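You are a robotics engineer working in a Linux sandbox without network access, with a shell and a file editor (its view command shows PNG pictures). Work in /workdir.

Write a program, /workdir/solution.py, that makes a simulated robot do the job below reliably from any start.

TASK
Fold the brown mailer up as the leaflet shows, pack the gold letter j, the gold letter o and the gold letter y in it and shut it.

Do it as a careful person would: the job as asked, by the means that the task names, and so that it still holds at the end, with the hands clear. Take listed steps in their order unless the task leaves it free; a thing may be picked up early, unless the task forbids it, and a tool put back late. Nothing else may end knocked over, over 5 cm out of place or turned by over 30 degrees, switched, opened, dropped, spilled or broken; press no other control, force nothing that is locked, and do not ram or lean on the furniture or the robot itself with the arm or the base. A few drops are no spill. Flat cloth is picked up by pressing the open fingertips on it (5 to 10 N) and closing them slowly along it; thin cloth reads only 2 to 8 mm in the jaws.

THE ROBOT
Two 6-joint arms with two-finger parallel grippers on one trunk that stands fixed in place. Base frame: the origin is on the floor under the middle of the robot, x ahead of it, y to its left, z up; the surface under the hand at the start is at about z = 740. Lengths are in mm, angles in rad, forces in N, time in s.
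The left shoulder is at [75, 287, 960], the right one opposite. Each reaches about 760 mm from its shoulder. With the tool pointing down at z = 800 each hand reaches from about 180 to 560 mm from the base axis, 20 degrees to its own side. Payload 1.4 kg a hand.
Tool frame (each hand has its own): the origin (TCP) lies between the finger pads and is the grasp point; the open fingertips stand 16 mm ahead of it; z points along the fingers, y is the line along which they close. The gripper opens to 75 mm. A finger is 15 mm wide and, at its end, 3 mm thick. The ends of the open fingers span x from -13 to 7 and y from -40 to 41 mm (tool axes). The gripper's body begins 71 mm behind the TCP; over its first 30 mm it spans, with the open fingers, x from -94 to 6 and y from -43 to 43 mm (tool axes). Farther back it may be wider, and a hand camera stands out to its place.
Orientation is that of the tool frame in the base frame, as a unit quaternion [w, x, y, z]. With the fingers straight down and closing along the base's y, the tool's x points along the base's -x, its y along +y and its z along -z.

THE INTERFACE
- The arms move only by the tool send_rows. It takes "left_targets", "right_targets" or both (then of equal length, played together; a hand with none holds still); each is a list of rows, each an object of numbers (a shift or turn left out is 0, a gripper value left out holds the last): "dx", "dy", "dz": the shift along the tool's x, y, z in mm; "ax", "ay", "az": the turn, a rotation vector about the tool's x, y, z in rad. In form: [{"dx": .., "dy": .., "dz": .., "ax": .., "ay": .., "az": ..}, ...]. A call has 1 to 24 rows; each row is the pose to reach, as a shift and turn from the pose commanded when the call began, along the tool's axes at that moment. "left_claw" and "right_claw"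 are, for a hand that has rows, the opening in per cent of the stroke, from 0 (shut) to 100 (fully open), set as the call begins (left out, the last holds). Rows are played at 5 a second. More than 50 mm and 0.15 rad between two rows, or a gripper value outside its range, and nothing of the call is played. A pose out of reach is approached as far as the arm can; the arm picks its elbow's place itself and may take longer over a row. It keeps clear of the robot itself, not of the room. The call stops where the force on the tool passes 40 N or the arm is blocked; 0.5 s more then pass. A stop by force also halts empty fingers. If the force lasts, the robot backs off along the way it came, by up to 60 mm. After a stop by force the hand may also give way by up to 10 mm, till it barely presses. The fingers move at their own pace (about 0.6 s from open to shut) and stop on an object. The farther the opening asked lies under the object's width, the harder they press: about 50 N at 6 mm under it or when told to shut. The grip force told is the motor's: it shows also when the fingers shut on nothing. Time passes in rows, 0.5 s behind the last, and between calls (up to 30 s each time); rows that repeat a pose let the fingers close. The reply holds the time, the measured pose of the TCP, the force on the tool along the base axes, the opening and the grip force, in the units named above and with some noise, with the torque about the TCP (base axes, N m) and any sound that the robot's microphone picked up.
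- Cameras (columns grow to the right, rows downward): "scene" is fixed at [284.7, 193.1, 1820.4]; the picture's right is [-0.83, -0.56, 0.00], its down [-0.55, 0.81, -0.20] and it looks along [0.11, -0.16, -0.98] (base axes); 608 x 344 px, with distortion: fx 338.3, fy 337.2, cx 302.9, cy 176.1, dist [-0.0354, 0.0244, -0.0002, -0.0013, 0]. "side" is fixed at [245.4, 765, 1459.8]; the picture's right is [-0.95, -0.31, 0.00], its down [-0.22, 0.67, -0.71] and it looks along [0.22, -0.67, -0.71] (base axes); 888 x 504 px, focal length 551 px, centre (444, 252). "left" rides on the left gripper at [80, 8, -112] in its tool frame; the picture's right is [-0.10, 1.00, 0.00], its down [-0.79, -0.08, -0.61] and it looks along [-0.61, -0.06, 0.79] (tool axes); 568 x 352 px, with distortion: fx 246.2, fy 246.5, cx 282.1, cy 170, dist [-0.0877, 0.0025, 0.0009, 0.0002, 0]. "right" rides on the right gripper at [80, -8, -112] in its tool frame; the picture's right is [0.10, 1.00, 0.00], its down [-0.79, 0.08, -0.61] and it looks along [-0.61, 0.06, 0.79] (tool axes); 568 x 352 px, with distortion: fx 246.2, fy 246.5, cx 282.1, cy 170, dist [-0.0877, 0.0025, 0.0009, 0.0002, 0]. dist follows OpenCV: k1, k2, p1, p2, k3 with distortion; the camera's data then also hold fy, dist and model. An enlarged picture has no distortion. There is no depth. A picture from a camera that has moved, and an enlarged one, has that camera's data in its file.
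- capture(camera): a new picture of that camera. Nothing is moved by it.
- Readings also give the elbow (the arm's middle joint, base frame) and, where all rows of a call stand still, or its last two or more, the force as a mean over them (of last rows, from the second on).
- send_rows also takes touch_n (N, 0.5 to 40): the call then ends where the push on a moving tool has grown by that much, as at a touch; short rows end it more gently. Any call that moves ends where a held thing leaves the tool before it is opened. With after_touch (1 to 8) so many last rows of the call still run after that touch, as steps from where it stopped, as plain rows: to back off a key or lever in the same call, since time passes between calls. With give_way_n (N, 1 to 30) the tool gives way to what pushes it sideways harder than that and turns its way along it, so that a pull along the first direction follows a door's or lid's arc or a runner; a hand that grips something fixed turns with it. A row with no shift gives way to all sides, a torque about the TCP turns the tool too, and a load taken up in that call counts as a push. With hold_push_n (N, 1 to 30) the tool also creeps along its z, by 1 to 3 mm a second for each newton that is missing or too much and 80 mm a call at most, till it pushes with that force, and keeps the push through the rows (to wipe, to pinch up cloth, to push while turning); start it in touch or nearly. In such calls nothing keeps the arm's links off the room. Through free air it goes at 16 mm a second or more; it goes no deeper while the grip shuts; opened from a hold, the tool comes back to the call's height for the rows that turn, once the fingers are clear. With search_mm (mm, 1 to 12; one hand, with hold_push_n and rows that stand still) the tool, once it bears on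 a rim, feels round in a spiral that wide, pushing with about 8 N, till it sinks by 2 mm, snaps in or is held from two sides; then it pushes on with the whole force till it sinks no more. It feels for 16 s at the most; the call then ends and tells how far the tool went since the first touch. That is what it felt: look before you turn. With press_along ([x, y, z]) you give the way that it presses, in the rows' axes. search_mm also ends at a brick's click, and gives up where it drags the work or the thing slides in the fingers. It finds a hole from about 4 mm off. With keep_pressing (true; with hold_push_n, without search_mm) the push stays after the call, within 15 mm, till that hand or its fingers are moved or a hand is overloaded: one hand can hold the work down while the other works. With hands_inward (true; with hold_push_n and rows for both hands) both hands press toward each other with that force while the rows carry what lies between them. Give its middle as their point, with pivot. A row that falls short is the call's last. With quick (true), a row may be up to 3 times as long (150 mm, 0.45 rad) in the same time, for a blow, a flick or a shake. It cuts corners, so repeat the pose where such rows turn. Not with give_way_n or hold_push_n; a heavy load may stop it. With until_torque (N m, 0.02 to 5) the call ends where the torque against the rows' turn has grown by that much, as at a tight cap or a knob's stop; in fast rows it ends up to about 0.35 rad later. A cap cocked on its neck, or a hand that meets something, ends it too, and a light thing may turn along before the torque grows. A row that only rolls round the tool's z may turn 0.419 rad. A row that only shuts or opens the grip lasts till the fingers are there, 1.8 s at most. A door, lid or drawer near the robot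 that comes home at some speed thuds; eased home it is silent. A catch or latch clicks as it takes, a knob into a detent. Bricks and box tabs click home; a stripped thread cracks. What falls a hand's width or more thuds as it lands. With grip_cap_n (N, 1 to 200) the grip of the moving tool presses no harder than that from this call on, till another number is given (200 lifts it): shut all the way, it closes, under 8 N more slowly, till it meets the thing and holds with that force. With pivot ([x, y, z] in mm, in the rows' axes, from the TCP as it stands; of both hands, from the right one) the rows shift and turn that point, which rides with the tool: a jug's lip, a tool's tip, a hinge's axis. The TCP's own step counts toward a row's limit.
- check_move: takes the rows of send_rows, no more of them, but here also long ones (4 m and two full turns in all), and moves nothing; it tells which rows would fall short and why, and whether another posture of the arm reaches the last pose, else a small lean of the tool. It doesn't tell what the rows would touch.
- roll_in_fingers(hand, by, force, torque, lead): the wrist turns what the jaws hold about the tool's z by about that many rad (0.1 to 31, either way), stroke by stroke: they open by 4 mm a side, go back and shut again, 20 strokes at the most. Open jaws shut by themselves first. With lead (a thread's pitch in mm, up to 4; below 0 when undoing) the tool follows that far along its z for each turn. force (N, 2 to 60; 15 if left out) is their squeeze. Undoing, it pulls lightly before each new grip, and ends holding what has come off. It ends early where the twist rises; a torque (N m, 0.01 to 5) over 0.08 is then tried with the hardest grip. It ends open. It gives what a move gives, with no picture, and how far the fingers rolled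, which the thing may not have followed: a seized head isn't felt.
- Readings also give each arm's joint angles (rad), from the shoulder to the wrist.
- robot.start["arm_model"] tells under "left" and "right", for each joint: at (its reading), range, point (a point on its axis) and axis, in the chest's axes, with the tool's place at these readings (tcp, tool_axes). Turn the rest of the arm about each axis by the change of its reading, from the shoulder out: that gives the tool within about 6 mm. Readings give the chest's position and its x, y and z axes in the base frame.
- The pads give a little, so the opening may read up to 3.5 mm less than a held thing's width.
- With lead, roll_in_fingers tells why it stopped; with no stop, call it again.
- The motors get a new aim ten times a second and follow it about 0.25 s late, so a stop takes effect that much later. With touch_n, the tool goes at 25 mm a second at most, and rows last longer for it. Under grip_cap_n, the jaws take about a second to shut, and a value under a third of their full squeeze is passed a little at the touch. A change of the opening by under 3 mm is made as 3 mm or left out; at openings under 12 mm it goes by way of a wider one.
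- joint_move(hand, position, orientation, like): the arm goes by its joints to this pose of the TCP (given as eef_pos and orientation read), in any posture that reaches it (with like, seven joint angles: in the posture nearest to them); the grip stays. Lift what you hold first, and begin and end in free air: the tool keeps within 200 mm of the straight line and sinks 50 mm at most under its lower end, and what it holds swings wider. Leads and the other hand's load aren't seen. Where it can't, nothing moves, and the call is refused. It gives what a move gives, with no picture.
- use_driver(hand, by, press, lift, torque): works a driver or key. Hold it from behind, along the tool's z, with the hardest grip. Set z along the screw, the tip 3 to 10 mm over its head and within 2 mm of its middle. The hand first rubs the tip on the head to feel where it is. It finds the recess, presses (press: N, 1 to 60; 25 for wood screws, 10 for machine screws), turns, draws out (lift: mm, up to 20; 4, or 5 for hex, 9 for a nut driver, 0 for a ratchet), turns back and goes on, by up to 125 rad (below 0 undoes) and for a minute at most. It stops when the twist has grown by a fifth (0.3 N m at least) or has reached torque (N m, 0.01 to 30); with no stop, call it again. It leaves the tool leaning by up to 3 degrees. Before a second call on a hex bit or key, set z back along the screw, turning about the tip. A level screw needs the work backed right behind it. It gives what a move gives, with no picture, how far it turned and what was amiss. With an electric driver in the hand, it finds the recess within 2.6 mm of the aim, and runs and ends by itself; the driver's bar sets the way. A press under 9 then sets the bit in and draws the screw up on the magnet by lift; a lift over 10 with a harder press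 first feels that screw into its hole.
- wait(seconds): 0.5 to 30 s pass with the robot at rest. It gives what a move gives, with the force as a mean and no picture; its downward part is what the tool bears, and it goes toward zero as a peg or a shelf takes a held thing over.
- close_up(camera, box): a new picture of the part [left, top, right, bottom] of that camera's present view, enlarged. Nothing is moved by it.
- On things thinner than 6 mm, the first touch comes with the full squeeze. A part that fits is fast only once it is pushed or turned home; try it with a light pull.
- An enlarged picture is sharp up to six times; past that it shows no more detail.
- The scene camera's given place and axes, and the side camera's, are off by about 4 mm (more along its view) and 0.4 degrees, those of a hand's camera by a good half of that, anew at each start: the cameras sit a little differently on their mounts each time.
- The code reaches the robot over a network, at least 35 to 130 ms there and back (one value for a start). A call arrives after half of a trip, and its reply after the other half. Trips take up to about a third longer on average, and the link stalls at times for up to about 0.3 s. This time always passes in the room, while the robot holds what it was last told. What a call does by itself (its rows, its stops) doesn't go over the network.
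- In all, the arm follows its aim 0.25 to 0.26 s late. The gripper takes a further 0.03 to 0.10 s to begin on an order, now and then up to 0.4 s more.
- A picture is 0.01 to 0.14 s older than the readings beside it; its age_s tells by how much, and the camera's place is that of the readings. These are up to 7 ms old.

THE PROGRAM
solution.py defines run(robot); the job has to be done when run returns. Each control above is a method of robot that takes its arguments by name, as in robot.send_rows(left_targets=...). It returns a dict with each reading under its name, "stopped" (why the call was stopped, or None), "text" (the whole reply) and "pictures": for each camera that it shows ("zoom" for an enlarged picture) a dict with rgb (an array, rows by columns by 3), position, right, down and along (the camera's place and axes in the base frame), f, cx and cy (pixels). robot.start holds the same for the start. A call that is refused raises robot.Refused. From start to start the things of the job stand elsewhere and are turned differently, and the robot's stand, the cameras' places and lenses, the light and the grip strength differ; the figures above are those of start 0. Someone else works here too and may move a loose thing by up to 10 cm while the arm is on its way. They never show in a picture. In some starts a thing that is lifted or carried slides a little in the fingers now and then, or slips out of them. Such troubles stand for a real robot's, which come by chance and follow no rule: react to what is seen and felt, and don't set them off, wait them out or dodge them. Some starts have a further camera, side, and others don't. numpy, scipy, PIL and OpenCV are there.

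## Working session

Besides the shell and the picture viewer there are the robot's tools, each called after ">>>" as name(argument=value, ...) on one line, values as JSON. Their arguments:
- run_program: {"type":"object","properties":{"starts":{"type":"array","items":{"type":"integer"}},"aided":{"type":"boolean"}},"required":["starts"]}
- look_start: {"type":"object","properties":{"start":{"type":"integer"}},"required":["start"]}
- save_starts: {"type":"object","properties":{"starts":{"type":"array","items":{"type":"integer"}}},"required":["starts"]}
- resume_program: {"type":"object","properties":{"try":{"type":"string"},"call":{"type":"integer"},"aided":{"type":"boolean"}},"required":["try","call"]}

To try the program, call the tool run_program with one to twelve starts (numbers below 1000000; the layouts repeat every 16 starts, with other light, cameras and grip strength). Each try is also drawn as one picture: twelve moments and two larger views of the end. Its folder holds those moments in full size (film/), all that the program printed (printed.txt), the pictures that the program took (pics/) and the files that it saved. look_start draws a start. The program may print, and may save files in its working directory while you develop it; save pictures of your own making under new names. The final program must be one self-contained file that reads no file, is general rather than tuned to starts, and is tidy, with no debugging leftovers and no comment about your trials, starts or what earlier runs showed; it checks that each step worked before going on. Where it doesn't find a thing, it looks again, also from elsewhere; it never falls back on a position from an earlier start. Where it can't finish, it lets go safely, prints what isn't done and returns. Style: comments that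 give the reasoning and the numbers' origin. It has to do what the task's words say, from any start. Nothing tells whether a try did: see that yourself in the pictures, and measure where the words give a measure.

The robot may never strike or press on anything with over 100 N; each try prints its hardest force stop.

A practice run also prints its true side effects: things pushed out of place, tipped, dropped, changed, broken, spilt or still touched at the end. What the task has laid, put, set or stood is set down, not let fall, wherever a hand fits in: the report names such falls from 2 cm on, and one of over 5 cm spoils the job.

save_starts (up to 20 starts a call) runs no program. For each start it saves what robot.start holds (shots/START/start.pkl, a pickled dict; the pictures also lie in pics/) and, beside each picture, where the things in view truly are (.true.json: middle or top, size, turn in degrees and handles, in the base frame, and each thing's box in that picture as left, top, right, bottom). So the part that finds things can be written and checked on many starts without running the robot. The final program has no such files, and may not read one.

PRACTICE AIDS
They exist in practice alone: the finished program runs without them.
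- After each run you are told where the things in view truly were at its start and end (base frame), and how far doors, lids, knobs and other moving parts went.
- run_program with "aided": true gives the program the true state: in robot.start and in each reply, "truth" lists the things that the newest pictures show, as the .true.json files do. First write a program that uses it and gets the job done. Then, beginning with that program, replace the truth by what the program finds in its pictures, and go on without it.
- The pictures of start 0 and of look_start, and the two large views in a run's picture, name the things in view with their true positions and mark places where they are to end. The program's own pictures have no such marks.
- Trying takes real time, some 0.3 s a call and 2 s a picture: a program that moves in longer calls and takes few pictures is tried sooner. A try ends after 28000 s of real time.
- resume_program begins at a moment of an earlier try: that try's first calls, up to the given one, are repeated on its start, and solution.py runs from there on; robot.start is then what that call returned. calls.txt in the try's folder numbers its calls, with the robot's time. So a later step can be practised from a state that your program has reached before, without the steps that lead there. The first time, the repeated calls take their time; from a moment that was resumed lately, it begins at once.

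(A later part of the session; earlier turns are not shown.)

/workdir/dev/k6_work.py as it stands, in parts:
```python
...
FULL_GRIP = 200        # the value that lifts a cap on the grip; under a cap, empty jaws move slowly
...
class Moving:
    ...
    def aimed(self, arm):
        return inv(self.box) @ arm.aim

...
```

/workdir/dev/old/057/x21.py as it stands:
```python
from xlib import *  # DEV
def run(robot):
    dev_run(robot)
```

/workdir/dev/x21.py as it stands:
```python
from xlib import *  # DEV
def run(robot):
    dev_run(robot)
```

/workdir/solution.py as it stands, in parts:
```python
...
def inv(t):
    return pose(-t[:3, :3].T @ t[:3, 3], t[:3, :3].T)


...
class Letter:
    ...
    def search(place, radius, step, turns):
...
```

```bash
            places = [shifted(LEFT_WALL_PLACE, [x, 0, 0]) for x in range(0, 26, 5)]
            self.carry_by_ear(next((place for place in places if self.left.margin(place @ press) > 0), places[-1]))
            self.prop_walls()
        self.roll_in(self.left)
        self.press_home(1)
        self.leave_wall(self.left, 1)
        self.lift_off(self.right, 100)

    def build_right_wall(self):
        """The left wall now keeps front and back up, and the left hand holds the mailer by it."""
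        self.hold_wall(RIGHT_WALL_PLACE)
        self.roll_in(self.right)
        self.leave_wall(self.right, -1)
        self.park(self.right)
        self.look()
        self.slide(self.left, self.where(self.left), PACKING_PLACE)
        self.leave_wall(self.left, 1)
        self.approach(self.left, self.palm(self.left, -1, 90), jaws=34)
        self.go(self.left, self.palm(self.left, -1, 7), rest=1)
        self.go(self.left, self.palm(self.left, -1, 0), 30, jaws=17, rest=1)
        self.press_home(-1)
        self.leave_wall(self.left, -1)

    def wall_stands(self, side):
        """Seated tabs click; and a flap that is not held springs open, which shows from above.
        The ears let front and back lean out by 3 or 4 degrees under one rim, and by 1 or 2 under both."""
        ends = ("back", "front")
        if self.hands.clicks >= 2:
            self.angles.update(dict.fromkeys((*flap(side), *EARS), 90))
            self.angles.update(dict.fromkeys(ends, 87 if side == 1 else 88.5))
            self.survey(("outer", side))
            self.hands.clicks = 0
            if self.angles["outer", side] > 75:
                self.angles["outer", side] = 90
                self.locked.update(flap(side), () if side == 1 else (*ends, *EARS))
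                return True
        self.angles.update(zip(flap(side), (45, 5, 22)))      # as a flap rests that has sprung open
        self.survey(*ends * (side == 1), *flap(side)[::2])
        if self.angles["outer", side] > 75:      # rolled in, it stands on its tabs beside their slots
            self.angles.update(zip(flap(side), (90, 70, 110)))
        return False

    def bring_back(self):
        """Slide the box by its front wall to where the lid is in reach, if it has got away from there."""
        if gap(self.box, PACKING_PLACE) > 24:
            def plan(choice):
                grip = tip_at([-WALL_U, 30, 50], attitude(*choice))
                return [grip, up(grip, 70), inv(self.box) @ PACKING_PLACE @ grip]

            grip, above, _ = plan(self.choose(self.left, [(-90, 20), (-90, 35), (-90, 5), (90, -15)], plan))
            self.park(self.right)
            self.pinch(self.left, grip, above)
            self.slide(self.left, grip, PACKING_PLACE)
            self.let_go(self.left)
            self.survey()

    def plan_packing(self, name, slot, packed):
        """The best way to bring a letter to a slot beside the strokes in packed, among the four best narrow and
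        wide grips of each hand: (cost, grip, tool when the letter is set down, the letter's pose then)."""
        letter, later = self.letters[name], list(LETTERS)[list(LETTERS).index(name) + 1:]
        others = [other.points() for other in self.letters.values() if other.name in later]
        best = (np.inf,)
        for arm in (self.right, self.left):      # the left hand is asked only if the right one has a poor way or none
            grips = pick_choices(arm, letter, self.box, others) if best[0] > 10 else []
            for grip in [g for g in grips if g.width < 25][:4] + [g for g in grips if g.width >= 25][:4]:
                if grip.cost < best[0]:
                    price, *placing = place_choice(letter, grip, self.box, slot, packed)
                    best = min(best, (grip.cost + price, grip, *placing), key=lambda plan: plan[0])
        return best

    def share_slots(self, names):
        """A slot for each letter, such that they are easiest to set down one after the other."""
        def total(slots):
            packed, costs = [other.points() for other in self.packed.values()], []
            for name, slot in zip(names, slots):
                cost, *plan = self.plan_packing(name, slot, packed)
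                costs.append(min(cost, 50))
                packed += [self.letters[name].points(plan[-1])] if plan else []
            self.note("slots %s %s" % (slots, np.round(costs, 1)))  # DEV
            return sum(costs)

        free = sorted(SLOTS, key=lambda v: -min((abs(v - p.place[1, 3]) for p in self.packed.values()), default=0))
        return min(itertools.permutations(free[:len(names)]), key=total)

    def pack_letters(self):
        self.bring_back()
        for letter in self.strays():
            self.shift_letter(letter)
        names = [name for name in LETTERS if name not in self.packed]
        self.letters = self.find_letters(names)
        expect(all(name in self.letters for name in names), "a letter is not to be seen")
        for name, slot in zip(names, self.share_slots(names)):
            if name != names[0]:      # the one before may have turned in the fingers
                self.see_packed()
            cost, *plan = self.plan_packing(name, slot, [other.points() for other in self.packed.values()])
            expect(np.isfinite(cost), f"no hand can take the letter {name}")
            self.note("plan %s %.1f slot %d w%d lean %d" % (name, cost, slot, plan[0].width, plan[0].lean), arm=plan[0].arm)  # DEV
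            self.note("  at %s wall %.0f axis %s" % (np.r_[plan[2][:2, 3], heading_of(plan[2])].round(), wall_clearance(apply(plan[1], hand_points(plan[0].width + 10))), (plan[1][:2, 2] * 57).round()))  # DEV
            self.pack(self.letters[name], *plan)

    def pack(self, letter, grip, down, lying):
        """Pick a letter up, by the hand's own camera, and set it down on the floor with the tool at down.
        It is carried 100 mm up, over the 78 mm walls."""
        arm = grip.arm

        def check_grip():
            expect(arm.width > 3, f"the letter {letter.name} is not in the fingers")

        self.park(self.hands.other(arm))
        self.travel(arm, inv(self.box) @ backed_off(letter.place @ grip.take, 95), min(grip.width + 22, 75))
        seen = self.see_letter(arm, letter)
        expect(seen.score > 0.6 and gap(seen.place, letter.place, 40) < 28, f"the letter {letter.name} has been moved")
        take = seen.place @ grip.take
        self.reach(arm, [inv(self.box) @ backed_off(take, distance) for distance in (70, 30, 8, 0)])
        self.go(arm, self.aimed(arm), jaws=0, grip_cap_n=SOFT_GRIP, rest=6)      # capped jaws take over a second
        self.note("grip " + letter.name)  # DEV
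        check_grip()
        load = letter.points(inv(pad_at(grip.frame, grip.lean))) * 1.25      # the centre line, grown by a stroke
        try:
            self.go(arm, inv(self.box) @ up(take, 30), 60)
            check_grip()
            for _ in range(3):      # till the hand is over the mailer as that lies now
                self.travel(arm, up(down, 100), load=load, speed=170)
                check_grip()
                if self.look() < 10:
                    break
            self.reach(arm, [up(down, height) for height in (90, 24, 6, -1)])
        except Setback:
            if arm.width > 3:      # back to where it lay, so that letting go does not drop it
                self.travel(arm, inv(self.box) @ up(take, 30), load=load, speed=120)
                self.go(arm, inv(self.box) @ take, 60)
            raise
        self.note("down " + letter.name)  # DEV
        check_grip()
        self.go(arm, self.aimed(arm), jaws=grip.width + 10, grip_cap_n=FULL_GRIP, rest=1)
        self.go(arm, [backed_off(self.where(arm), 20), up(down, 100)], 120)
        self.packed[letter.name] = Letter(letter.name, letter.line, lying)

    def strays(self):
        """Packed letters in the way of wings or tuck.  After two goes one stays: the lid may shut all the same."""
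        return [letter for letter in self.packed.values()
                if np.abs(way_clear(letter)).max() > 7 and self.shifts.count(letter.name) < 2]

    def shift_letter(self, letter):
        """Slide a letter over the floor by one stroke, if a hand can get at it with 6 mm to spare."""
        self.shifts.append(letter.name)
        packed, opening = [other.points() for other in self.packed.values()], 2 * STROKE + 9
        choices = [(room, tool, arm) for arm in (self.left, self.right)
                   for room, tool in stroke_choices(arm, letter, self.box, packed, opening) if room > 6]
        if not choices:
            return
        _, grip, arm = max(choices, key=lambda choice: choice[0])
        self.park(self.hands.other(arm))
        self.approach(arm, up(grip, 100), jaws=opening)
        self.reach(arm, [up(grip, height) for height in (90, 24, 16, 0)])
        self.go(arm, self.aimed(arm), jaws=0, grip_cap_n=SOFT_GRIP, rest=6)
        self.note("shift grip %s" % way_clear(letter).round())  # DEV
        self.reach(arm, [shifted(grip, way_clear(letter) + [0, 0, 1])] * 2, 30)
        self.go(arm, self.aimed(arm), jaws=opening - 4, grip_cap_n=FULL_GRIP, rest=1)
        self.go(arm, [up(self.where(arm), 20), up(self.where(arm), 100)])
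        letter.place = shifted(letter.place, way_clear(letter))

    def see_packed(self):
        """Note where the letters in the mailer lie.  Gives how many are made out."""
        inside = self.look_inside()
        self.packed.update({name: Letter(name, seen.line, inv(self.box) @ seen.place) for name, seen in inside.items()})
        return len(inside)

    def letters_packed(self):
        """A letter that was set down inside, but is not made out there, must at least not be seen outside."""
        self.survey()
        if self.see_packed() < len(LETTERS):
            for name in self.find_letters([]):
                self.packed.pop(name, None)
        return len(self.packed) == len(LETTERS) and not self.strays()

    def fold_wings(self):
        """Each hand folds its own wing, while the other holds the lid and bears down on it, lest the mailer tip."""
        self.bring_back()
        for arm in (self.right, self.left):
            other = self.hands.other(arm)
            if self.lying([("wing", arm.side)], 83):
                self.hold_lid(other)
                self.go(other, self.bearing(other, self.lid_path(other.side)[-1], 6), 60)
                self.fold_wing(arm)
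                self.park(arm)
                self.release_lid(other)
                self.park(other)

    def wings_folded(self):
        """At under 83 degrees a wing would land on the rim.  The scene camera sees the wings edge on, so the left
        hand's camera looks at them from before the lid."""
        self.survey()
        self.angles.update(self.seen_angles(self.left, tip_at([-40, 0, 250], attitude(0, 18)), WINGS, 120))
        return not self.lying(WINGS, 83)

    def fold_tuck(self):
        self.bring_back()
        self.hold_lid(self.right)
        self.crease_tuck(self.right)

    def close_lid(self):
        if self.angles.get("lid", 0) > 70:      # the tuck is already inside the front wall
            self.press_lid(self.left)
        else:
            self.bring_back()
            self.shut_lid(self.left)

    def lid_shut(self):
        """Only the tuck's friction inside the front wall keeps the lid down against its crease's spring, so a lid
        that stays within 3 degrees of level, or 6 mm at its edge, is tucked in.  From above a lid that stands ajar
        looks shut; from low beside the mailer it shows against the table.  Brown furniture behind the mailer can
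        make a shut lid look ajar, but not the other way round: then the other hand looks too."""
        self.survey("lid", "tuck")
        self.angles["tuck"] = 90
        angles = []
        for arm, tool in ((self.left, pose([-10, 190, 112], attitude(-90, 32))),
                          (self.right, pose([-20, -180, 140], attitude(75, 22)))):
            if max(angles, default=0) < 87:
                angles.append(self.seen_angles(arm, tool, ["lid"], 92)["lid"])
        self.angles["lid"] = max(angles)
        return self.angles["lid"] >= 87

    def steps(self):
        """What is to be done, how, and the check that it has been.  An ear at 65 degrees or more is turned the rest
        of the way by the side wall; a tuck at 25 or more leans far enough to be pressed on from above."""
        return [
            ("finding the mailer", self.locate, lambda: self.calibrated),
            ("creasing the first ear", self.stand_first_ear, lambda: self.stand([FIRST_EAR], 65)),
            ("creasing the other ears", self.stand_ears, lambda: self.stand(EARS, 65)),
            ("creasing the side flaps", self.crease_flaps, self.flaps_creased),
            ("raising front and back and locking the left wall", self.build_left_wall, lambda: self.wall_stands(1)),
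            ("locking the right wall", self.build_right_wall, lambda: self.wall_stands(-1)),
            ("packing the letters", self.pack_letters, self.letters_packed),
            ("folding the lid's wings in", self.fold_wings, self.wings_folded),
            ("folding the tuck flap", self.fold_tuck, lambda: self.stand(["tuck"], 25)),
            ("shutting the lid", self.close_lid, self.lid_shut),
        ]

    def attempt(self, what, action, check):
        """Act and check till the check holds.  It is also made after a setback, to learn what has been done."""
        for _ in range(5):
            for part in (action, check):
                try:
                    if part():
                        return
                except (Setback, self.robot.Refused) as setback:
                    print(f"Setback in {what}: {setback}.")
                    self.retreat()
        raise Unfinished(f"{what} did not work in five attempts")


def run(robot):
    job = Job(robot)
    steps = job.steps()
    try:
        while steps:
            job.attempt(*steps[0])
            steps.pop(0)
    except Exception as trouble:      # whatever it is, the hands must not be left pressing on the card
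        with contextlib.suppress(Setback, robot.Refused):
            job.retreat()
        print(f"Stopped: {trouble}.  Not done: {'; '.join(step[0] for step in steps)}.")
    else:
        print("The mailer is folded up, holds the three letters and is shut.")
EOF
python3 astdiff.py old/061pre 2>&1 | head -400
```

```text
--- 
+++ 
@@ -4,0 +5 @@
+import cv2
@@ -6 +6,0 @@
-import cv2
@@ -58,0 +59,3 @@
+
+def up(t, height):
+    return shifted(t, [0, 0, height])
@@ -106,2 +109,2 @@
-    up = wrist[2] - WRIST_LINK * np.cos(pitch)
-    span = np.hypot(out, up)
+    rise = wrist[2] - WRIST_LINK * np.cos(pitch)
+    span = np.hypot(out, rise)
@@ -109 +112 @@
-    shoulder = np.arctan2(out, up) - np.arctan2(FOREARM * np.sin(bend), UPPER_ARM + FOREARM * np.cos(bend))
+    shoulder = np.arctan2(out, rise) - np.arctan2(FOREARM * np.sin(bend), UPPER_ARM + FOREARM * np.cos(bend))
@@ -114,4 +117 @@
-
-def read_joints(reply, hand, side):
-    q = reply[hand + '_joint angles']
-    return np.array([-side * q[0], q[1], q[3], q[4], -side * (q[5] - np.pi / 2), -side * q[6]])
+U, V = (np.array([1.0, 0, 0]), np.array([0, 1.0, 0]))
@@ -129 +129,3 @@
-    panels = {'floor': (None, None, None, mirrored([(-WALL_U, SIDE_V), (WALL_U, SIDE_V)])), 'front': ('floor', (-WALL_U, 0), (0, 1), mirrored([(-127.3, 5), (-131, 8.7), (-LID_U, 10), (-LID_U, EAR_V), (-WALL_U, EAR_V)])), 'back': 
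+    front = [(-127.3, 5), (-131, 8.7), (-LID_U, 10), (-LID_U, EAR_V), (-WALL_U, EAR_V)]
+    tuck = [(TUCK_U, 82), (304.7, 82), (312.4, 80.5), (318.8, 76.1), (323.2, 69.7), (TUCK_END, 62)]
+    panels = {'floor': (None, None, None, mirrored([(-WALL_U, SIDE_V), (WALL_U, SIDE_V)])), 'front': ('floor', (-WALL_U, 0), (0, 1), mirrored(front)), 'back': ('floor', (WALL_U, 0), (0, -1), mirrored([(WALL_U, EAR_V), (LID_U, EAR
@@ -138,0 +141,7 @@
+def flap(side):
+    return (('outer', side), ('rim', side), ('inner', side))
+
+def crease_turn(name, degrees):
+    _, point, axis, _ = PANELS[name]
+    return hinge(np.array([*point, CARD / 2]), (*axis, 0), degrees * DEG)
+
@@ -141 +150 @@
-    for name, (parent, point, axis, _) in PANELS.items():
+    for name, (parent, *_) in PANELS.items():
@@ -143 +152 @@
-            poses[name] = poses[parent] @ hinge(np.array([*point, CARD / 2]), (*axis, 0), angles.get(name, 0) * DEG)
+            poses[name] = poses[parent] @ crease_turn(name, angles.get(name, 0))
@@ -144,0 +154,7 @@
+
+def lid_places(lid, tuck):
+    places = panel_poses({'back': 90, 'lid': lid, 'tuck': tuck})
+    return (places['lid'], places['tuck'])
+
+def rest_angle(peak):
+    return 0.6 * (peak - 15)
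@@ -182,2 +198,5 @@
-def sample(layer, at, outside=0.0):
-    return map_coordinates(layer, np.moveaxis(at, -1, 0)[::-1], order=1, cval=outside, output=float)
+def sample(layer, at):
+    return map_coordinates(layer, np.moveaxis(at, -1, 0)[::-1], order=1, output=float)
+
+def channels(picture):
+    return np.moveaxis(picture['rgb'].astype(np.float32) + 8, 2, 0)
@@ -186 +205 @@
-    red, green, blue = np.moveaxis(picture['rgb'].astype(np.float32) + 8, 2, 0)
+    red, green, blue = channels(picture)
@@ -202 +221 @@
-        red, green, blue = np.moveaxis(picture['rgb'].astype(np.float32) + 8, 2, 0)
+        red, green, blue = channels(picture)
@@ -241 +260 @@
-        trial = box @ pose(matrix=rz(turn * DEG))
+        turned = box @ pose(matrix=rz(turn * DEG))
@@ -243 +262 @@
-        for faces in edge_points(trial, angles):
+        for faces in edge_points(turned, angles):
@@ -245 +264 @@
-            cv2.fillPoly(shape, [np.round((cast - trial[:3, 3])[:, :2] / 4 + 100).astype(np.int32)], 1)
+            cv2.fillPoly(shape, [np.round((cast - turned[:3, 3])[:, :2] / 4 + 100).astype(np.int32)], 1)
@@ -249 +268 @@
-            best = (score, shifted(trial, [*(np.array(cell) - len(scores) // 2) * 4, 0]))
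+            best = (score, shifted(turned, [*(np.array(cell) - len(scores) // 2) * 4, 0]))
@@ -252 +271 @@
-def rim_of(photo, box, angles):
+def outline_of(photo, box, angles):
@@ -258 +277,2 @@
-    across = along[numbers][:, ::-1] * [1, -1] / length[numbers, None] * np.repeat([1, -1], len(numbers) // 2)[:, None]
+    hands = np.repeat([1, -1], len(numbers) // 2)
+    across = along[numbers][:, ::-1] * [1, -1] / length[numbers, None] * hands[:, None]
@@ -267,2 +287,2 @@
-    lines = at[:, None] + across[:, None] * steps[:, None]
-    brown, grey, clear = (np.mean([sample(layer, lines + k * across[:, None, ::-1] * [1, -1]) for k in (-1, 0, 1)], 0) for layer in (photo.brown, photo.grey, photo.clear))
+    lines, along = (at[:, None] + across[:, None] * steps[:, None], across[:, None, ::-1] * [1, -1])
+    brown, grey, clear = (np.mean([sample(layer, lines + k * along) for k in (-1, 0, 1)], 0) for layer in (photo.brown, photo.grey, photo.clear))
@@ -294 +314 @@
-            faces, numbers, at, across = rim_of(photo, *state(x))
+            faces, numbers, at, across = outline_of(photo, *state(x))
@@ -310 +330 @@
-def panel_angle(photo, box, angles, name, trials):
+def panel_angle(photo, box, angles, name, candidates):
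@@ -312,82 +332 @@
-    return max(trials, key=lambda angle: (evidence * photo.shape(box, {**angles, name: angle})).sum() - 0.5 * abs(angle - angles.get(name, 0)))
-ERROR_MEAN = np.r_[0, 0, 0, 0, 0, 0, 0, 0, 0, 0, -0.015, 0.006, 0.011, 0.01, np.zeros(6)]
-ERROR_SPREAD = np.r_[0.012, 0.012, 0.03, 0.06, 0.03, 0.04, 15, 5, 4, 0.008, 0.008, 0.005, 0.005, 0.005, 2.5, 2.5, 2.5, 0.004, 0.004, 0.004]
-
-def sag_torques(side, q):
-    points, tool = arm_points(side, q)
-    pitch_axis = rz(q[0])[:, 1]
-    yaw_axis = rz(q[0]) @ ry(q[1] + q[2] + q[3])[:, 0]
-    masses = [((points[1] + points[2]) / 2, 0.85), ((points[2] + points[3]) / 2, 0.46), (apply(tool, [-44, 0, -131]), 0.35), (apply(tool, [-40, 0, -95]), 0.55)]
-    return np.array([sum((-0.00981 * kg * (axis[0] * (at - joint)[1] - axis[1] * (at - joint)[0]) for at, kg in masses[k:])) for k, (axis, joint) in enumerate(zip((pitch_axis, pitch_axis, yaw_axis), points[1:]))])
-
-def true_tool(side, errors, read):
-    q = inverse(side, read)[0]
-    bent = q + errors[:6]
-    bent[2:5] += errors[11:14] * sag_torques(side, q)
-    root = pose(arm_root(side))
-    return root @ twist(np.r_[errors[6:11], 0]) @ inv(root) @ forward(side, bent) @ inv(forward(side, q)) @ read
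-STIFFNESS = np.array([85.0, 85.0, 80.0, 12.0, 12.0, 11.0])
-
-def pressed(side, tool, force, point):
-    q = inverse(side, tool)[0]
-    here = forward(side, q)
-    local = apply(inv(here), point)
-    torques = np.array([(apply(forward(side, q + 1e-05 * step), local) - point) @ force / 0.01 for step in np.eye(6)])
-    give = torques / STIFFNESS
-    lead = untwist(inv(here) @ forward(side, q + give))
-    give /= max(1, np.linalg.norm(lead[:3]) / 88, np.linalg.norm(lead[3:]) / 0.26)
-    return forward(side, q + give) @ inv(here) @ tool
-
-class Arm:
-
-    def __init__(self, hand, start):
-        self.hand, self.side = (hand, 1 if hand == 'left' else -1)
-        self.errors = ERROR_MEAN.copy()
-        self.sightings = []
-        self.adrift = True
-        self.take(start)
-        self.command = self.read.copy()
-        self.mount = inv(self.read) @ camera_pose(start['pictures'][hand])
-
-    def take(self, reply):
-        self.read = pose(reply[self.hand + '_eef_pos'], from_quaternion(reply[self.hand + '_orientation']))
-        self.force = np.array(reply[self.hand + '_wrist_force'], float)
-        self.width = reply[self.hand + '_width']
-
-    @property
-    def tool(self):
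-        return true_tool(self.side, self.errors, self.read)
-
-    @property
-    def aim(self):
-        return true_tool(self.side, self.errors, self.command)
-
-    def reading_for(self, tool):
-        read = tool
-        for _ in range(4):
-            read = twist(untwist(tool @ inv(true_tool(self.side, self.errors, read)) @ read))
-        return read
-
-    def margin(self, tool):
-        read = self.reading_for(tool)
-        return min(inverse(self.side, read)[1], beam_clearance(self.side, read) / 150)
-
-    def swing_path(self, here, there):
-        start, end = (inverse(self.side, self.reading_for(tool))[0] for tool in (here, there))
-        shares = np.linspace(0, 1, int(np.abs(end - start).max() / 0.25) + 2)[1:-1]
-        return [true_tool(self.side, self.errors, forward(self.side, start + k * (end - start))) for k in shares] + [there]
-
-    def camera(self, picture, errors=None):
-        errors = self.errors if errors is None else errors
-        return true_tool(self.side, errors, camera_pose(picture) @ inv(self.mount)) @ self.mount @ twist(errors[14:])
-
-    def add_sighting(self, photo, box, fit):
-        scatter = np.diag([0.55, 0.55, 0.45, 0.0015, 0.0015, 0.0015]) ** 2
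-        weight = np.linalg.cholesky(np.linalg.inv(np.linalg.inv(fit.information) + scatter)).T
-        self.sightings.append((photo.picture, box, inv(fit.box) @ photo.camera, weight))
-
-        def misfit(x):
-            errors = ERROR_MEAN + x * ERROR_SPREAD
-            return np.concatenate([x] + [weight @ untwist(seen @ inv(self.camera(picture, errors)) @ box) for picture, box, seen, weight in self.sightings])
-        found = least_squares(misfit, (self.errors - ERROR_MEAN) / ERROR_SPREAD, loss='soft_l1', f_scale=2.5, max_nfev=6)
-        self.errors = ERROR_MEAN + found.x * ERROR_SPREAD
+    return max(candidates, key=lambda angle: (evidence * photo.shape(box, {**angles, name: angle})).sum() - 0.5 * abs(angle - angles.get(name, 0)))
@@ -401,0 +341,3 @@
+
+def backed_off(tool, distance):
+    return tool @ pose([0, 0, -distance])
@@ -433,0 +376,82 @@
+ERROR_MEAN = np.r_[np.zeros(10), -0.015, 0.006, 0.011, 0.01, np.zeros(6)]
+ERROR_SPREAD = np.r_[0.012, 0.012, 0.03, 0.06, 0.03, 0.04, 15, 5, 4, 0.008, 0.008, 0.005, 0.005, 0.005, 2.5, 2.5, 2.5, 0.004, 0.004, 0.004]
+STIFFNESS = np.array([85.0, 85.0, 80.0, 12.0, 12.0, 11.0])
+
+def sag_torques(side, q):
+    points, tool = arm_points(side, q)
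+    pitch_axis = rz(q[0])[:, 1]
+    yaw_axis = rz(q[0]) @ ry(q[1] + q[2] + q[3])[:, 0]
+    masses = [((points[1] + points[2]) / 2, 0.85), ((points[2] + points[3]) / 2, 0.46), (apply(tool, [-44, 0, -131]), 0.35), (apply(tool, [-40, 0, -95]), 0.55)]
+    return np.array([sum((-0.00981 * kg * (axis[0] * (at - joint)[1] - axis[1] * (at - joint)[0]) for at, kg in masses[k:])) for k, (axis, joint) in enumerate(zip((pitch_axis, pitch_axis, yaw_axis), points[1:]))])
+
+def true_tool(side, errors, read):
+    q = inverse(side, read)[0]
+    bent = q + errors[:6]
+    bent[2:5] += errors[11:14] * sag_torques(side, q)
+    root = pose(arm_root(side))
+    return root @ twist(np.r_[errors[6:11], 0]) @ inv(root) @ forward(side, bent) @ inv(forward(side, q)) @ read
+
+def pressed(side, tool, force, point):
+    q = inverse(side, tool)[0]
+    here = forward(side, q)
+    local = apply(inv(here), point)
+    torques = np.array([(apply(forward(side, q + 1e-05 * step), local) - point) @ force / 0.01 for step in np.eye(6)])
+    give = torques / STIFFNESS
+    lead = untwist(inv(here) @ forward(side, q + give))
+    give /= max(1, np.linalg.norm(lead[:3]) / 88, np.linalg.norm(lead[3:]) / 0.26)
+    return forward(side, q + give) @ inv(here) @ tool
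+
+class Arm:
+
+    def __init__(self, hand, first_reply):
+        self.hand, self.side = (hand, 1 if hand == 'left' else -1)
+        self.errors = ERROR_MEAN.copy()
+        self.sightings = []
+        self.adrift = True
+        self.take(first_reply)
+        self.command = self.read.copy()
+        self.mount = inv(self.read) @ camera_pose(first_reply['pictures'][hand])
+
+    def take(self, reply):
+        self.read = pose(reply[self.hand + '_eef_pos'], from_quaternion(reply[self.hand + '_orientation']))
+        self.width = reply[self.hand + '_width']
+
+    @property
+    def tool(self):
+        return true_tool(self.side, self.errors, self.read)
+
+    @property
+    def aim(self):
+        return true_tool(self.side, self.errors, self.command)
+
+    def reading_for(self, tool):
+        read = tool
+        for _ in range(4):
+            read = twist(untwist(tool @ inv(true_tool(self.side, self.errors, read)) @ read))
+        return read
+
+    def margin(self, tool):
+        read = self.reading_for(tool)
+        return min(inverse(self.side, read)[1], beam_clearance(self.side, read) / 150)
+
+    def swing_path(self, here, there):
+        first, last = (inverse(self.side, self.reading_for(tool))[0] for tool in (here, there))
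+        shares = np.linspace(0, 1, int(np.abs(last - first).max() / 0.25) + 2)[1:-1]
+        reads = [forward(self.side, first + share * (last - first)) for share in shares]
+        return [true_tool(self.side, self.errors, read) for read in reads] + [there]
+
+    def camera(self, picture, errors=None):
+        errors = self.errors if errors is None else errors
+        return true_tool(self.side, errors, camera_pose(picture) @ inv(self.mount)) @ self.mount @ twist(errors[14:])
+
+    def add_sighting(self, photo, box, fit):
+        scatter = np.diag([0.55, 0.55, 0.45, 0.0015, 0.0015, 0.0015]) ** 2
+        weight = np.linalg.cholesky(np.linalg.inv(np.linalg.inv(fit.information) + scatter)).T
+        self.sightings.append((photo.picture, box, inv(fit.box) @ photo.camera, weight))
+
+        def misfit(x):
+            errors = ERROR_MEAN + x * ERROR_SPREAD
+            return np.concatenate([x] + [weight @ untwist(seen @ inv(self.camera(picture, errors)) @ box) for picture, box, seen, weight in self.sightings])
+        so_far = (self.errors - ERROR_MEAN) / ERROR_SPREAD
+        found = least_squares(misfit, so_far, loss='soft_l1', f_scale=2.5, max_nfev=6)
+        self.errors = ERROR_MEAN + found.x * ERROR_SPREAD
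@@ -517,0 +542 @@
+Grip = collections.namedtuple('Grip', 'cost arm frame width lean take')
@@ -584 +609 @@
-def pad_at(frame, lean, height=LETTER_THICK / 2 + 2):
+def pad_at(frame, lean):
@@ -586,5 +611 @@
-    return frame @ pose([0, 0, height] - axes @ PAD, axes)
-
-def backed_off(tool, distance):
-    return tool @ pose([0, 0, -distance])
-Grip = collections.namedtuple('Grip', 'cost arm frame width lean take')
+    return frame @ pose([0, 0, LETTER_THICK / 2 + 2] - axes @ PAD, axes)
@@ -594 +615 @@
-    for (cost, frame, width), flip, lean in itertools.product(letter_grips(letter), (0, np.pi), (5, 15, 25, 33, 40, 46)):
+    for (cost, frame, width), flip in itertools.product(letter_grips(letter), (0, np.pi)):
@@ -596,11 +617,12 @@
-        for skew in (0, 15, -15) if width < 18 else (0,):
-            take = pad_at(frame @ pose(matrix=rz(skew * DEG)), lean)
-            tool = letter.place @ take
-            if inverse(arm.side, tool)[1] < 0:
-                continue
-            room, placed = (min((arm.margin(t) for t in (tool, backed_off(tool, 95)))), apply(tool, points))
-            free = min(gap_to(placed[placed[:, 2] < letter.place[2, 3] + LETTER_THICK + 3], others), *(wall_clearance(apply(inv(box) @ backed_off(tool, d), points)) - 6 for d in (0, 50, 95)))
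-            if room > 0.02 and free > 2:
-                extra = abs(skew) / 20 + abs(lean - 25) / 30 + max(0.15 - room, 0) * 10 + max(8 - free, 0) / 4
-                choices.append(Grip(cost + extra, arm, frame, width, lean, take))
-                break
+        for lean in (5, 15, 25, 33, 40, 46):
+            for skew in (0, 15, -15) if width < 18 else (0,):
+                take = pad_at(frame @ pose(matrix=rz(skew * DEG)), lean)
+                tool = letter.place @ take
+                if inverse(arm.side, tool)[1] < 0:
+                    continue
+                room, placed = (min((arm.margin(t) for t in (tool, backed_off(tool, 95)))), apply(tool, points))
+                free = min(gap_to(placed[placed[:, 2] < letter.place[2, 3] + LETTER_THICK + 3], others), *(wall_clearance(apply(inv(box) @ backed_off(tool, d), points)) - 6 for d in (0, 50, 95)))
+                if room > 0.02 and free > 2:
+                    extra = abs(skew) / 20 + abs(lean - 25) / 30 + max(0.15 - room, 0) * 10 + max(8 - free, 0) / 4
+                    choices.append(Grip(cost + extra, arm, frame, width, lean, take))
+                    break
@@ -614 +636 @@
-    rim = apply(inv(pad_at(frame, lean)), outline)
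+    held = apply(inv(pad_at(frame, lean)), outline)
@@ -625,3 +647,3 @@
-            lowest = apply(tool, rim)[:, 2].argmin()
-            tool[:2, 3] += (apply(lying, outline[lowest]) - apply(tool, rim[lowest]))[:2]
-            tool[2, 3] -= apply(tool, np.r_[rim, points[:12]])[:, 2].min()
+            lowest = apply(tool, held)[:, 2].argmin()
+            tool[:2, 3] += (apply(lying, outline[lowest]) - apply(tool, held[lowest]))[:2]
+            tool[2, 3] -= apply(tool, np.r_[held, points[:12]])[:, 2].min()
@@ -638 +660 @@
-                room = min((inverse(arm.side, box @ shifted(there, [0, 0, z]))[1] for z in (0, 100)))
+                room = min((inverse(arm.side, box @ up(there, z))[1] for z in (0, 100)))
@@ -654 +676 @@
-        if inverse(arm.side, box @ tool)[1] > 0.12 and inverse(arm.side, box @ shifted(tool, [0, 0, 100]))[1] > 0.12:
+        if all((inverse(arm.side, box @ up(tool, z))[1] > 0.12 for z in (0, 100))):
@@ -656,12 +678 @@
-U, V = (np.array([1.0, 0, 0]), np.array([0, 1.0, 0]))
-
-def up(tool, height):
-    return shifted(tool, [0, 0, height])
-
-def crease_turn(name, degrees):
-    _, point, axis, _ = PANELS[name]
-    return hinge(np.array([*point, CARD / 2]), (*axis, 0), degrees * DEG)
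-
-def lid_places(lid, tuck):
-    places = panel_poses({'back': 90, 'lid': lid, 'tuck': tuck})
-    return (places['lid'], places['tuck'])
+FULL_GRIP = 200
@@ -686,0 +698,3 @@
+    def aimed(self, arm):
+        return inv(self.box) @ arm.aim
+
@@ -690,60 +704,12 @@
-        return inv(self.box) @ pressed(arm.side, tool, newtons * self.box[:3, :3] @ (np.array([0, 0, -1]) + sideways), point)
-
-    def clearance(self, arm, tool, opening, load):
-        other = self.hands.other(arm)
-        points = apply(tool, np.r_[hand_points(opening), load])
-        to_hand = cKDTree(apply(self.where(other), hand_points(other.width))).query(points)[0].min() - 6
-        return min(card_clearance(points, self.angles), to_hand, points[:, 2].min(), wrist_clearance(tool, self.where(other)) + 10)
-
-    def travel(self, arm, tool, jaws=None, load=np.zeros((0, 3)), speed=220):
-        start = inv(self.box) @ arm.aim
-        ends = [(end[:3, 3], self.clearance(arm, end, arm.width, load) - 3) for end in (start, tool)]
-
-        def spare(place):
-            wanted = min(15, *(room + 0.15 * np.linalg.norm(place[:3, 3] - at) for at, room in ends))
-            return self.clearance(arm, place, arm.width, load) - wanted
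-        detours = [(0, 0, 0), (0, 0, 40), (0, 80, 0), (0, 0, 90), (0, 100, 50), (-60, 0, 50), (0, 190, 0), (-60, 130, 60), (0, 0, 150), (0, 190, 90), (-60, 260, 40)]
-        offsets = [np.multiply(detour, [1, arm.side, 1]) for detour in detours]
-        ways = []
-        for i, k in sorted(itertools.product(range(len(offsets)), repeat=2), key=sum):
-            stops = [self.box @ t for t in (start, shifted(start, offsets[i]), shifted(tool, offsets[k]), tool)]
-            if min((arm.margin(stop) for stop in stops[1:3])) < min(0.03, arm.margin(stops[0]), arm.margin(stops[3])):
-                continue
-            path = stops[:2] + arm.swing_path(*stops[1:3]) + stops[3:]
-            ways.append((min((spare(inv(self.box) @ between(a, b, share)) for a, b in zip(path, path[1:]) for share in np.linspace(0, 1, int(np.linalg.norm(a[:3, 3] - b[:3, 3]) / 14) + 2)[1:])), path))
-            if ways[-1][0] >= 0:
-                break
-        room, path = max(ways, key=lambda way: way[0])
-        shutting = jaws is not None and jaws < arm.width
-        self.hands.move(arm, path[1:], speed, **{'jaws': jaws, 'grip_cap_n': 200} if shutting else {})
-        if arm.adrift:
-            self.hands.jump(arm, path[-1])
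-        if jaws is not None and (not shutting):
-            self.go(arm, tool, jaws=jaws, grip_cap_n=200)
-
-    def park(self, *arms):
-        for arm in arms:
-            if gap(arm.aim, parking_place(arm)) > 40:
-                self.travel(arm, inv(self.box) @ parking_place(arm))
-
-    def lift_off(self, arm, height=90):
-        here = self.where(arm)
-        goal, axis = (up(here, height), unit(np.cross(here[:3, 3] - apply(inv(self.box), arm_root(arm.side)), [0, 0, 1])))
-
-        def plan(lean):
-            return [hinge(goal[:3, 3], axis, lean * DEG) @ goal]
-        self.go(arm, [up(here, 4)] + plan(self.choose(arm, (0, 6, 12, 18, 26, 34), plan, 0.03)), 150)
-
-    def retreat(self):
-        for arm in (self.left, self.right):
-            if gap(arm.aim, parking_place(arm)) > 40:
-                with contextlib.suppress(Setback):
-                    self.go(arm, self.where(arm), 60)
-                    self.go(arm, self.where(arm), jaws=arm.width + 20 * (arm.width > 1), grip_cap_n=200, rest=2)
-                    self.go(arm, up(self.where(arm), 30), 20)
-                    self.lift_off(arm, max(200 - self.where(arm)[2, 3], 50))
-        for arm in (self.left, self.right):
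-            try:
-                self.park(arm)
-            except Setback:
-                self.hands.jump(arm, parking_place(arm))
```

```bash
cd /workdir/dev && cat > astdiff2.py <<'EOF'
import ast, sys, glob, difflib, os
def funcs(d):
    out = {}
    src = "\n".join("\n".join(l for l in open(f).read().split("\n") if not l.rstrip().endswith("# DEV")) for f in sorted(glob.glob(d + "/k[1-9]_*.py")))
    tree = ast.parse(src)
    for n in ast.walk(tree):
        if isinstance(n, (ast.FunctionDef, ast.ClassDef, ast.Module)) and n.body and isinstance(n.body[0], ast.Expr) and isinstance(getattr(n.body[0], "value", None), ast.Constant):
            n.body = n.body[1:] or [ast.Pass()]
    for n in tree.body:
        if isinstance(n, ast.FunctionDef): out[n.name] = ast.unparse(n)
        elif isinstance(n, ast.ClassDef):
            for m in n.body:
                if isinstance(m, ast.FunctionDef): out[(n.name + "." if m.name == "__init__" else ".") + m.name] = ast.unparse(m)
    return out
a, b = funcs(sys.argv[1]), funcs(".")
only = set(sys.argv[2:])
names = []
for f in only:
    for n in ast.walk(ast.parse(open(f).read())):
        if isinstance(n, ast.FunctionDef): names.append(n.name)
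print("removed", [k for k in a if k not in b], "added", [k for k in b if k not in a])
for k in b:
    if k in a and (not names or k.split(".")[-1] in names):
        x = a[k].replace("grip_cap_n=200", "grip_cap_n=FULL_GRIP").replace("'grip_cap_n': 200", "'grip_cap_n': FULL_GRIP").replace("inv(self.box) @ arm.aim", "self.aimed(arm)")
        if x != b[k]:
            print("==", k)
            for l in difflib.unified_diff(x.split("\n"), b[k].split("\n"), n=0, lineterm=""):
                if l[:2] not in ("--", "++", "@@"): print(l[0], l[1:].strip()[:230])
EOF
python3 astdiff2.py old/061pre k6_work.py k7_look.py k8_fold.py k9_job.py | cut -c1-235
```

```text
removed ['read_joints', 'rim_of'] added ['rest_angle', 'channels', 'outline_of', '.aimed']
== Photo.__init__
- red, green, blue = np.moveaxis(picture['rgb'].astype(np.float32) + 8, 2, 0)
+ red, green, blue = channels(picture)
== Fit.__init__
- faces, numbers, at, across = rim_of(photo, *state(x))
+ faces, numbers, at, across = outline_of(photo, *state(x))
== Arm.__init__
- def __init__(self, hand, start):
+ def __init__(self, hand, first_reply):
- self.take(start)
+ self.take(first_reply)
- self.mount = inv(self.read) @ camera_pose(start['pictures'][hand])
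+ self.mount = inv(self.read) @ camera_pose(first_reply['pictures'][hand])
== .bearing
- return inv(self.box) @ pressed(arm.side, tool, newtons * self.box[:3, :3] @ (np.array([0, 0, -1]) + sideways), point)
+ force = newtons * self.box[:3, :3] @ (np.array([0, 0, -1]) + sideways)
+ return inv(self.box) @ pressed(arm.side, tool, force, point)
== .follow
- self.go(arm, shifted(self.bearing(arm, tool, 1, point, force + np.array([0, 0, 1])), slack), speed, jaws, rest=1)
+ command = self.bearing(arm, tool, 1, point, force + np.array([0, 0, 1]))
+ self.go(arm, shifted(command, slack), speed, jaws, rest=1)
== .reach
- self.follow(arm, [(tool, np.zeros(3), None, None) for tool in tools], speed)
+ return self.follow(arm, [(tool, np.zeros(3), None, None) for tool in tools], speed)
== .travel
- start = self.aimed(arm)
- ends = [(end[:3, 3], self.clearance(arm, end, arm.width, load) - 3) for end in (start, tool)]
+ here = self.aimed(arm)
+ ends = [(end[:3, 3], self.clearance(arm, end, arm.width, load) - 3) for end in (here, tool)]
- stops = [self.box @ t for t in (start, shifted(start, offsets[i]), shifted(tool, offsets[k]), tool)]
+ stops = [self.box @ t for t in (here, shifted(here, offsets[i]), shifted(tool, offsets[k]), tool)]
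- ways.append((min((spare(inv(self.box) @ between(a, b, share)) for a, b in zip(path, path[1:]) for share in np.linspace(0, 1, int(np.linalg.norm(a[:3, 3] - b[:3, 3]) / 14) + 2)[1:])), path))
+ on_the_way = [between(a, b, share) for a, b in zip(path, path[1:]) for share in np.linspace(0, 1, int(gap(a, b, 0) / 14) + 2)[1:]]
+ ways.append((min((spare(inv(self.box) @ place) for place in on_the_way)), path))
- room, path = max(ways, key=lambda way: way[0])
+ _, path = max(ways, key=lambda way: way[0])
== .approach
- if shift > 30:
- raise Setback('the mailer has been moved')
+ expect(shift <= 30, 'the mailer has been moved')
== .calibrate
- fit = max((Fit(photo, guess, {}, IN_HAND) for guess in (self.box, search_mailer(photo, self.box, {}, 60, range(-12, 13, 3)))), key=lambda fit: fit.share)
+ guesses = (self.box, search_mailer(photo, self.box, {}, 60, range(-12, 13, 3)))
+ fit = max((Fit(photo, guess, {}, IN_HAND) for guess in guesses), key=lambda fit: fit.share)
== .find_letters
- found = read_letters([(photo if by_hand else self.scene_photo(level_grid(spot, 45, 45).reshape(-1, 3)), spot) for spot in spots], 40, 0.7)
+ views = [(photo if by_hand else self.scene_photo(level_grid(spot, 45, 45).reshape(-1, 3)), spot) for spot in spots]
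+ found = read_letters(views, 40, 0.7)
+ dark = grey < 0.62 * np.percentile(grey[on_table & (clear > 0.9)], 60)
- dark = np.mean(grey[around] < 0.62 * np.percentile(grey[on_table & (clear > 0.9)], 60)) if around.any() else 1
- letter.place[2, 3] = BOARD if dark > 0.1 else TABLE
+ letter.place[2, 3] = TABLE if around.any() and dark[around].mean() <= 0.1 else BOARD
== .hold_down
- tool = tip_at(point, attitude(0, choice[0], -arm.side * choice[1]), x=5 * np.sign(choice[0]))
+ lean, bank = choice
+ tool = tip_at(point, attitude(0, lean, -arm.side * bank), x=5 * np.sign(lean))
== .raise_wall
- rest = self.angles[wall] = 0.6 * (top - 15) - (7 if wall == 'back' else 1)
+ rest = self.angles[wall] = rest_angle(top) - (7 if wall == 'back' else 1)
== .flap_point
- place = panel_poses(dict(zip((('outer', side), ('rim', side), ('inner', side)), angles)))['inner', side]
+ place = panel_poses(dict(zip(flap(side), angles)))['inner', side]
== .raise_flap
- start, rest = (self.angles.get(('outer', side), 0), 0.6 * (peak - 15) - 2)
+ start, rest = (self.angles.get(('outer', side), 0), rest_angle(peak) - 2)
- self.angles.update({('outer', side): rest, ('rim', side): 1, ('inner', side): 22})
+ self.angles.update(zip(flap(side), (rest, 1, 22)))
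== .roll_flap
- self.angles.update(dict(zip(flap(side), (90, 45, 45))))
+ self.angles.update(zip(flap(side), (90, 45, 45)))
- slack = self.follow(arm, [(finger(spot, 44, bank), newtons * turn @ [0, -side, 0.45], spot, None)], slack=slack)
+ force = newtons * turn @ [0, -side, 0.45]
+ slack = self.follow(arm, [(finger(spot, 44, bank), force, spot, None)], slack=slack)
== .palm
- tool = hinge(np.array([0, side * 95, 48]), U, side * bank * DEG) @ tip_at([17, side * 95, 15.5 + height], attitude(0, 32))
+ level = tip_at([17, side * 95, 15.5 + height], attitude(0, 32))
+ tool = hinge(np.array([0, side * 95, 48]), U, side * bank * DEG) @ level
== .fold_wing
- def finger(bank, angle, gap=0.0, newtons=0.0):
+ def finger(bank, angle, off=0.0, newtons=0.0):
- spot = apply(place, [LID_U + 68, side * (WING_V + 46), -gap])
- return (tip_at(spot + normal * (np.abs(normal @ axes[:, :2]) @ [6.5, 3]), axes), -newtons * normal, spot, None)
+ spot = apply(place, [LID_U + 68, side * (WING_V + 46), -off])
+ corner = np.abs(normal @ axes[:, :2]) @ [6.5, 3]
+ return (tip_at(spot + normal * corner, axes), -newtons * normal, spot, None)
== .shut_lid
- return finger(front, 1, np.linalg.norm(rear - front), np.degrees(np.arctan2(*(rear - front)[[2, 0]])), 4, 0)
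+ tilt = np.degrees(np.arctan2(*(rear - front)[[2, 0]]))
+ return finger(front, 1, np.linalg.norm(rear - front), tilt, 4, 0)
- slack = self.follow(arm, [(up(start, 8), np.zeros(3), None, None)])
- slack = self.follow(arm, [finger(contacts(lid, tuck)[1], 1, 56, *rest) for lid, tuck, *rest in ((3, 60, 14, 1.5, 0), (9, 76, 10, 3, 3), (12, 92, 4, 4.5, 10), (12, 106, -3, 5, 14), (12, 115, -9, 5, 16))], slack=slack)
+ slack = self.reach(arm, [up(start, 8)], 50)
+ tucking = [finger(contacts(lid, tuck)[1], 1, 56, tilt, newtons, slant) for lid, tuck, tilt, newtons, slant in ((3, 60, 14, 1.5, 0), (9, 76, 10, 3, 3), (12, 92, 4, 4.5, 10), (12, 106, -3, 5, 14), (12, 115, -9, 5, 16))]
+ slack = self.follow(arm, tucking, slack=slack)
- self.follow(arm, [finger(contacts(lid, 0)[0], -1, opening, tilt, newtons, lid - 85) for lid, opening, tilt, newtons in ((68, 49, 25, 4), (70, 70, 6, 5), (78, 70, 0, 6), (86, 70, 0, 7), (90, 70, 0, 14))], slack=slack)
+ pressing = [finger(contacts(lid, 0)[0], -1, jaws, tilt, newtons, lid - 85) for lid, jaws, tilt, newtons in ((68, 49, 25, 4), (70, 70, 6, 5), (78, 70, 0, 6), (86, 70, 0, 7), (90, 70, 0, 14))]
+ self.follow(arm, pressing, slack=slack)
== Job.__init__
- self.letters, self.packed = ({}, {})
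+ self.letters = {}
+ self.packed = {}
== .wall_stands
- self.angles.update({**dict.fromkeys((*flap(side), *EARS), 90), **dict.fromkeys(ends, 87 if side == 1 else 88.5)})
+ self.angles.update(dict.fromkeys((*flap(side), *EARS), 90))
+ self.angles.update(dict.fromkeys(ends, 87 if side == 1 else 88.5))
== .pack_letters
- if not plan:
- raise Setback(f'no hand can take the letter {name}')
+ expect(np.isfinite(cost), f'no hand can take the letter {name}')
== .pack
- self.go(arm, self.aimed(arm), jaws=0, grip_cap_n=9, rest=6)
+ self.go(arm, self.aimed(arm), jaws=0, grip_cap_n=SOFT_GRIP, rest=6)
== .shift_letter
- self.go(arm, self.aimed(arm), jaws=0, grip_cap_n=9, rest=6)
+ self.go(arm, self.aimed(arm), jaws=0, grip_cap_n=SOFT_GRIP, rest=6)
== .steps
- return [('finding the mailer', self.locate, lambda: self.calibrated), ('standing the first ear up', self.stand_first_ear, lambda: self.stand([FIRST_EAR], 65)), ('standing the other ears up', self.stand_ears, lambda: self.stand(EAR
+ return [('finding the mailer', self.locate, lambda: self.calibrated), ('creasing the first ear', self.stand_first_ear, lambda: self.stand([FIRST_EAR], 65)), ('creasing the other ears', self.stand_ears, lambda: self.stand(EARS, 65)
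```

```bash
cd /workdir/dev && cat build.py mk.sh && time START=5 ./mk.sh x21.py 2>&1 | grep -v tight | tail -20
```

```text
import sys,re
out=[]
for f in sys.argv[1:]:
    out.append(''.join(l for l in open('/workdir/dev/'+f) if not l.rstrip().endswith('# DEV')))
open('/workdir/solution.py','w').write('\n'.join(out))
#!/bin/bash
# mk.sh xN.py [pkl]: build a dev solution (keeps DEV notes) and dry-run it
cd /workdir/dev; cat $(ls k[0-9]_*.py) xlib.py $1 | grep -v '^from [kx][0-9l].*# DEV$' > ../solution.py
python3 dry.py ${START:-10} ${2:-$(grep -o "/workdir/runs/[^']*pkl" $1 | head -1)}
!! build_left_wall press_rim 1656 l beam -0 call 230 
dry ok, calls 436
left 7 [1.4 1.2 1.8 1.2 1.1 2.9]
right 7 [0.7 0.9 1.5 1.2 0.9 2.2]
DONE 436 436
real	1m18.229s
user	1m17.474s
sys	0m0.223s
```

```bash
cd /workdir/dev && mkdir -p old/061 && cp k[1-9]_*.py old/061/ && cat > final.sh <<'EOF'
#!/bin/bash
cd /workdir/dev && python3 build.py $(ls k[1-9]_*.py) && python3 - <<'PY'
import ast, re, collections
src = open('/workdir/solution.py').read()
tree = ast.parse(src)
print(len(src.split("\n")), "lines", len(src), "chars")
for i, l in enumerate(src.split("\n"), 1):
    if len(l) > 120 or l != l.rstrip(): print("long", i, len(l))
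    if re.search(r"\b(DEV|note|trial|trials|start \d|run \d|earlier|debug|open\(|pickle|truth)\b", l): print("word", i, l.strip()[:110])
if "\n\n\n\n" in src: print("3 blank lines")
uses = collections.Counter(n.id for n in ast.walk(tree) if isinstance(n, ast.Name) and isinstance(n.ctx, ast.Load))
uses += collections.Counter(n.attr for n in ast.walk(tree) if isinstance(n, ast.Attribute) and isinstance(n.ctx, ast.Load))
for n in ast.walk(tree):
    if isinstance(n, (ast.FunctionDef, ast.ClassDef)) and not uses[n.name] and n.name not in ("run", "__init__"): print("unused def", n.name)
    if isinstance(n, ast.Name) and isinstance(n.ctx, ast.Store) and not uses[n.id] and n.id != "_": print("unused name", n.id, n.lineno)
    if isinstance(n, ast.Attribute) and isinstance(n.ctx, ast.Store) and not uses[n.attr]: print("unused attr", n.attr, n.lineno)
    if isinstance(n, ast.FunctionDef):
        loads = {m.id for m in ast.walk(n) if isinstance(m, ast.Name) and isinstance(m.ctx, ast.Load)}
        for a in n.args.args:
            if a.arg not in loads and a.arg != "self": print("unused arg", n.name, a.arg)
        for m in ast.walk(n):
            if isinstance(m, ast.Name) and isinstance(m.ctx, ast.Store) and m.id not in loads and m.id != "_": print("unused local", n.name, m.id)
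PY
EOF
chmod +x final.sh && ./final.sh
```

```text
2168 lines 115234 chars
3 blank lines
```

```bash
cd /workdir/dev && cat > build.py <<'EOF'
import sys,re
out=[]
for f in sys.argv[1:]:
    out.append(''.join(l for l in open('/workdir/dev/'+f) if not l.rstrip().endswith('# DEV')).strip('\n') + '\n')
open('/workdir/solution.py','w').write('\n\n'.join(out))
EOF
./final.sh; cp ../solution.py old/061/solution.py; grep -n -B3 -A3 '^# -----' ../solution.py | sed -n 1,40p; python3 -c "import sys; sys.path.insert(0,'/workdir'); import solution"; rm -rf /workdir/__pycache__
```

```text
2161 lines 115227 chars
28-DEG = np.pi / 180
29-
30-
31:# --------------------------------------------------------------------------
32-# Geometry.  Poses are 4 x 4 matrices.
33:# --------------------------------------------------------------------------
34-
35-def rot(vector):
36-    """The matrix of a rotation vector."""
--
122-    return [float(w), float(x), float(y), float(z)]
123-
124-
125:# --------------------------------------------------------------------------
126-# The arm's joints: swing, shoulder, elbow, wrist pitch, wrist yaw and roll,
127-# with the signs made alike for both arms.  Lengths and ranges are those of
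128-# robot.start["arm_model"].  side is +1 for the left and -1 for the right.
129:# --------------------------------------------------------------------------
130-
131-UPPER_ARM, FOREARM, FOREARM_KINK, WRIST_LINK = 264.0, 252.2, 0.2402, 74.0
132-WRIST_TO_TCP = np.array([44.0, 0.0, 166.4])
--
172-    return q, min((q - JOINT_LOW).min(), (JOINT_HIGH - q).min(), stretch)
173-
174-
175:# --------------------------------------------------------------------------
176-# The mailer.  Its frame has the origin on the table under the middle of the
177-# floor, u toward the lid and v to the left.  The figures were measured on
178-# enlarged pictures of the flat blank; the creases lie in the card's mid-plane.
179-# A side flap has three panels: outer wall, rim and inner wall with two tabs.
180:# --------------------------------------------------------------------------
181-
182-U, V = np.array([1.0, 0, 0]), np.array([0, 1.0, 0])
183-CARD = 3.0
--
297-    return np.degrees(np.arctan2(place[1, 0], place[0, 0]))
298-
299-
300:# --------------------------------------------------------------------------
301-# Pictures.  Colours are told by the logarithm of red over blue, which shadows
```

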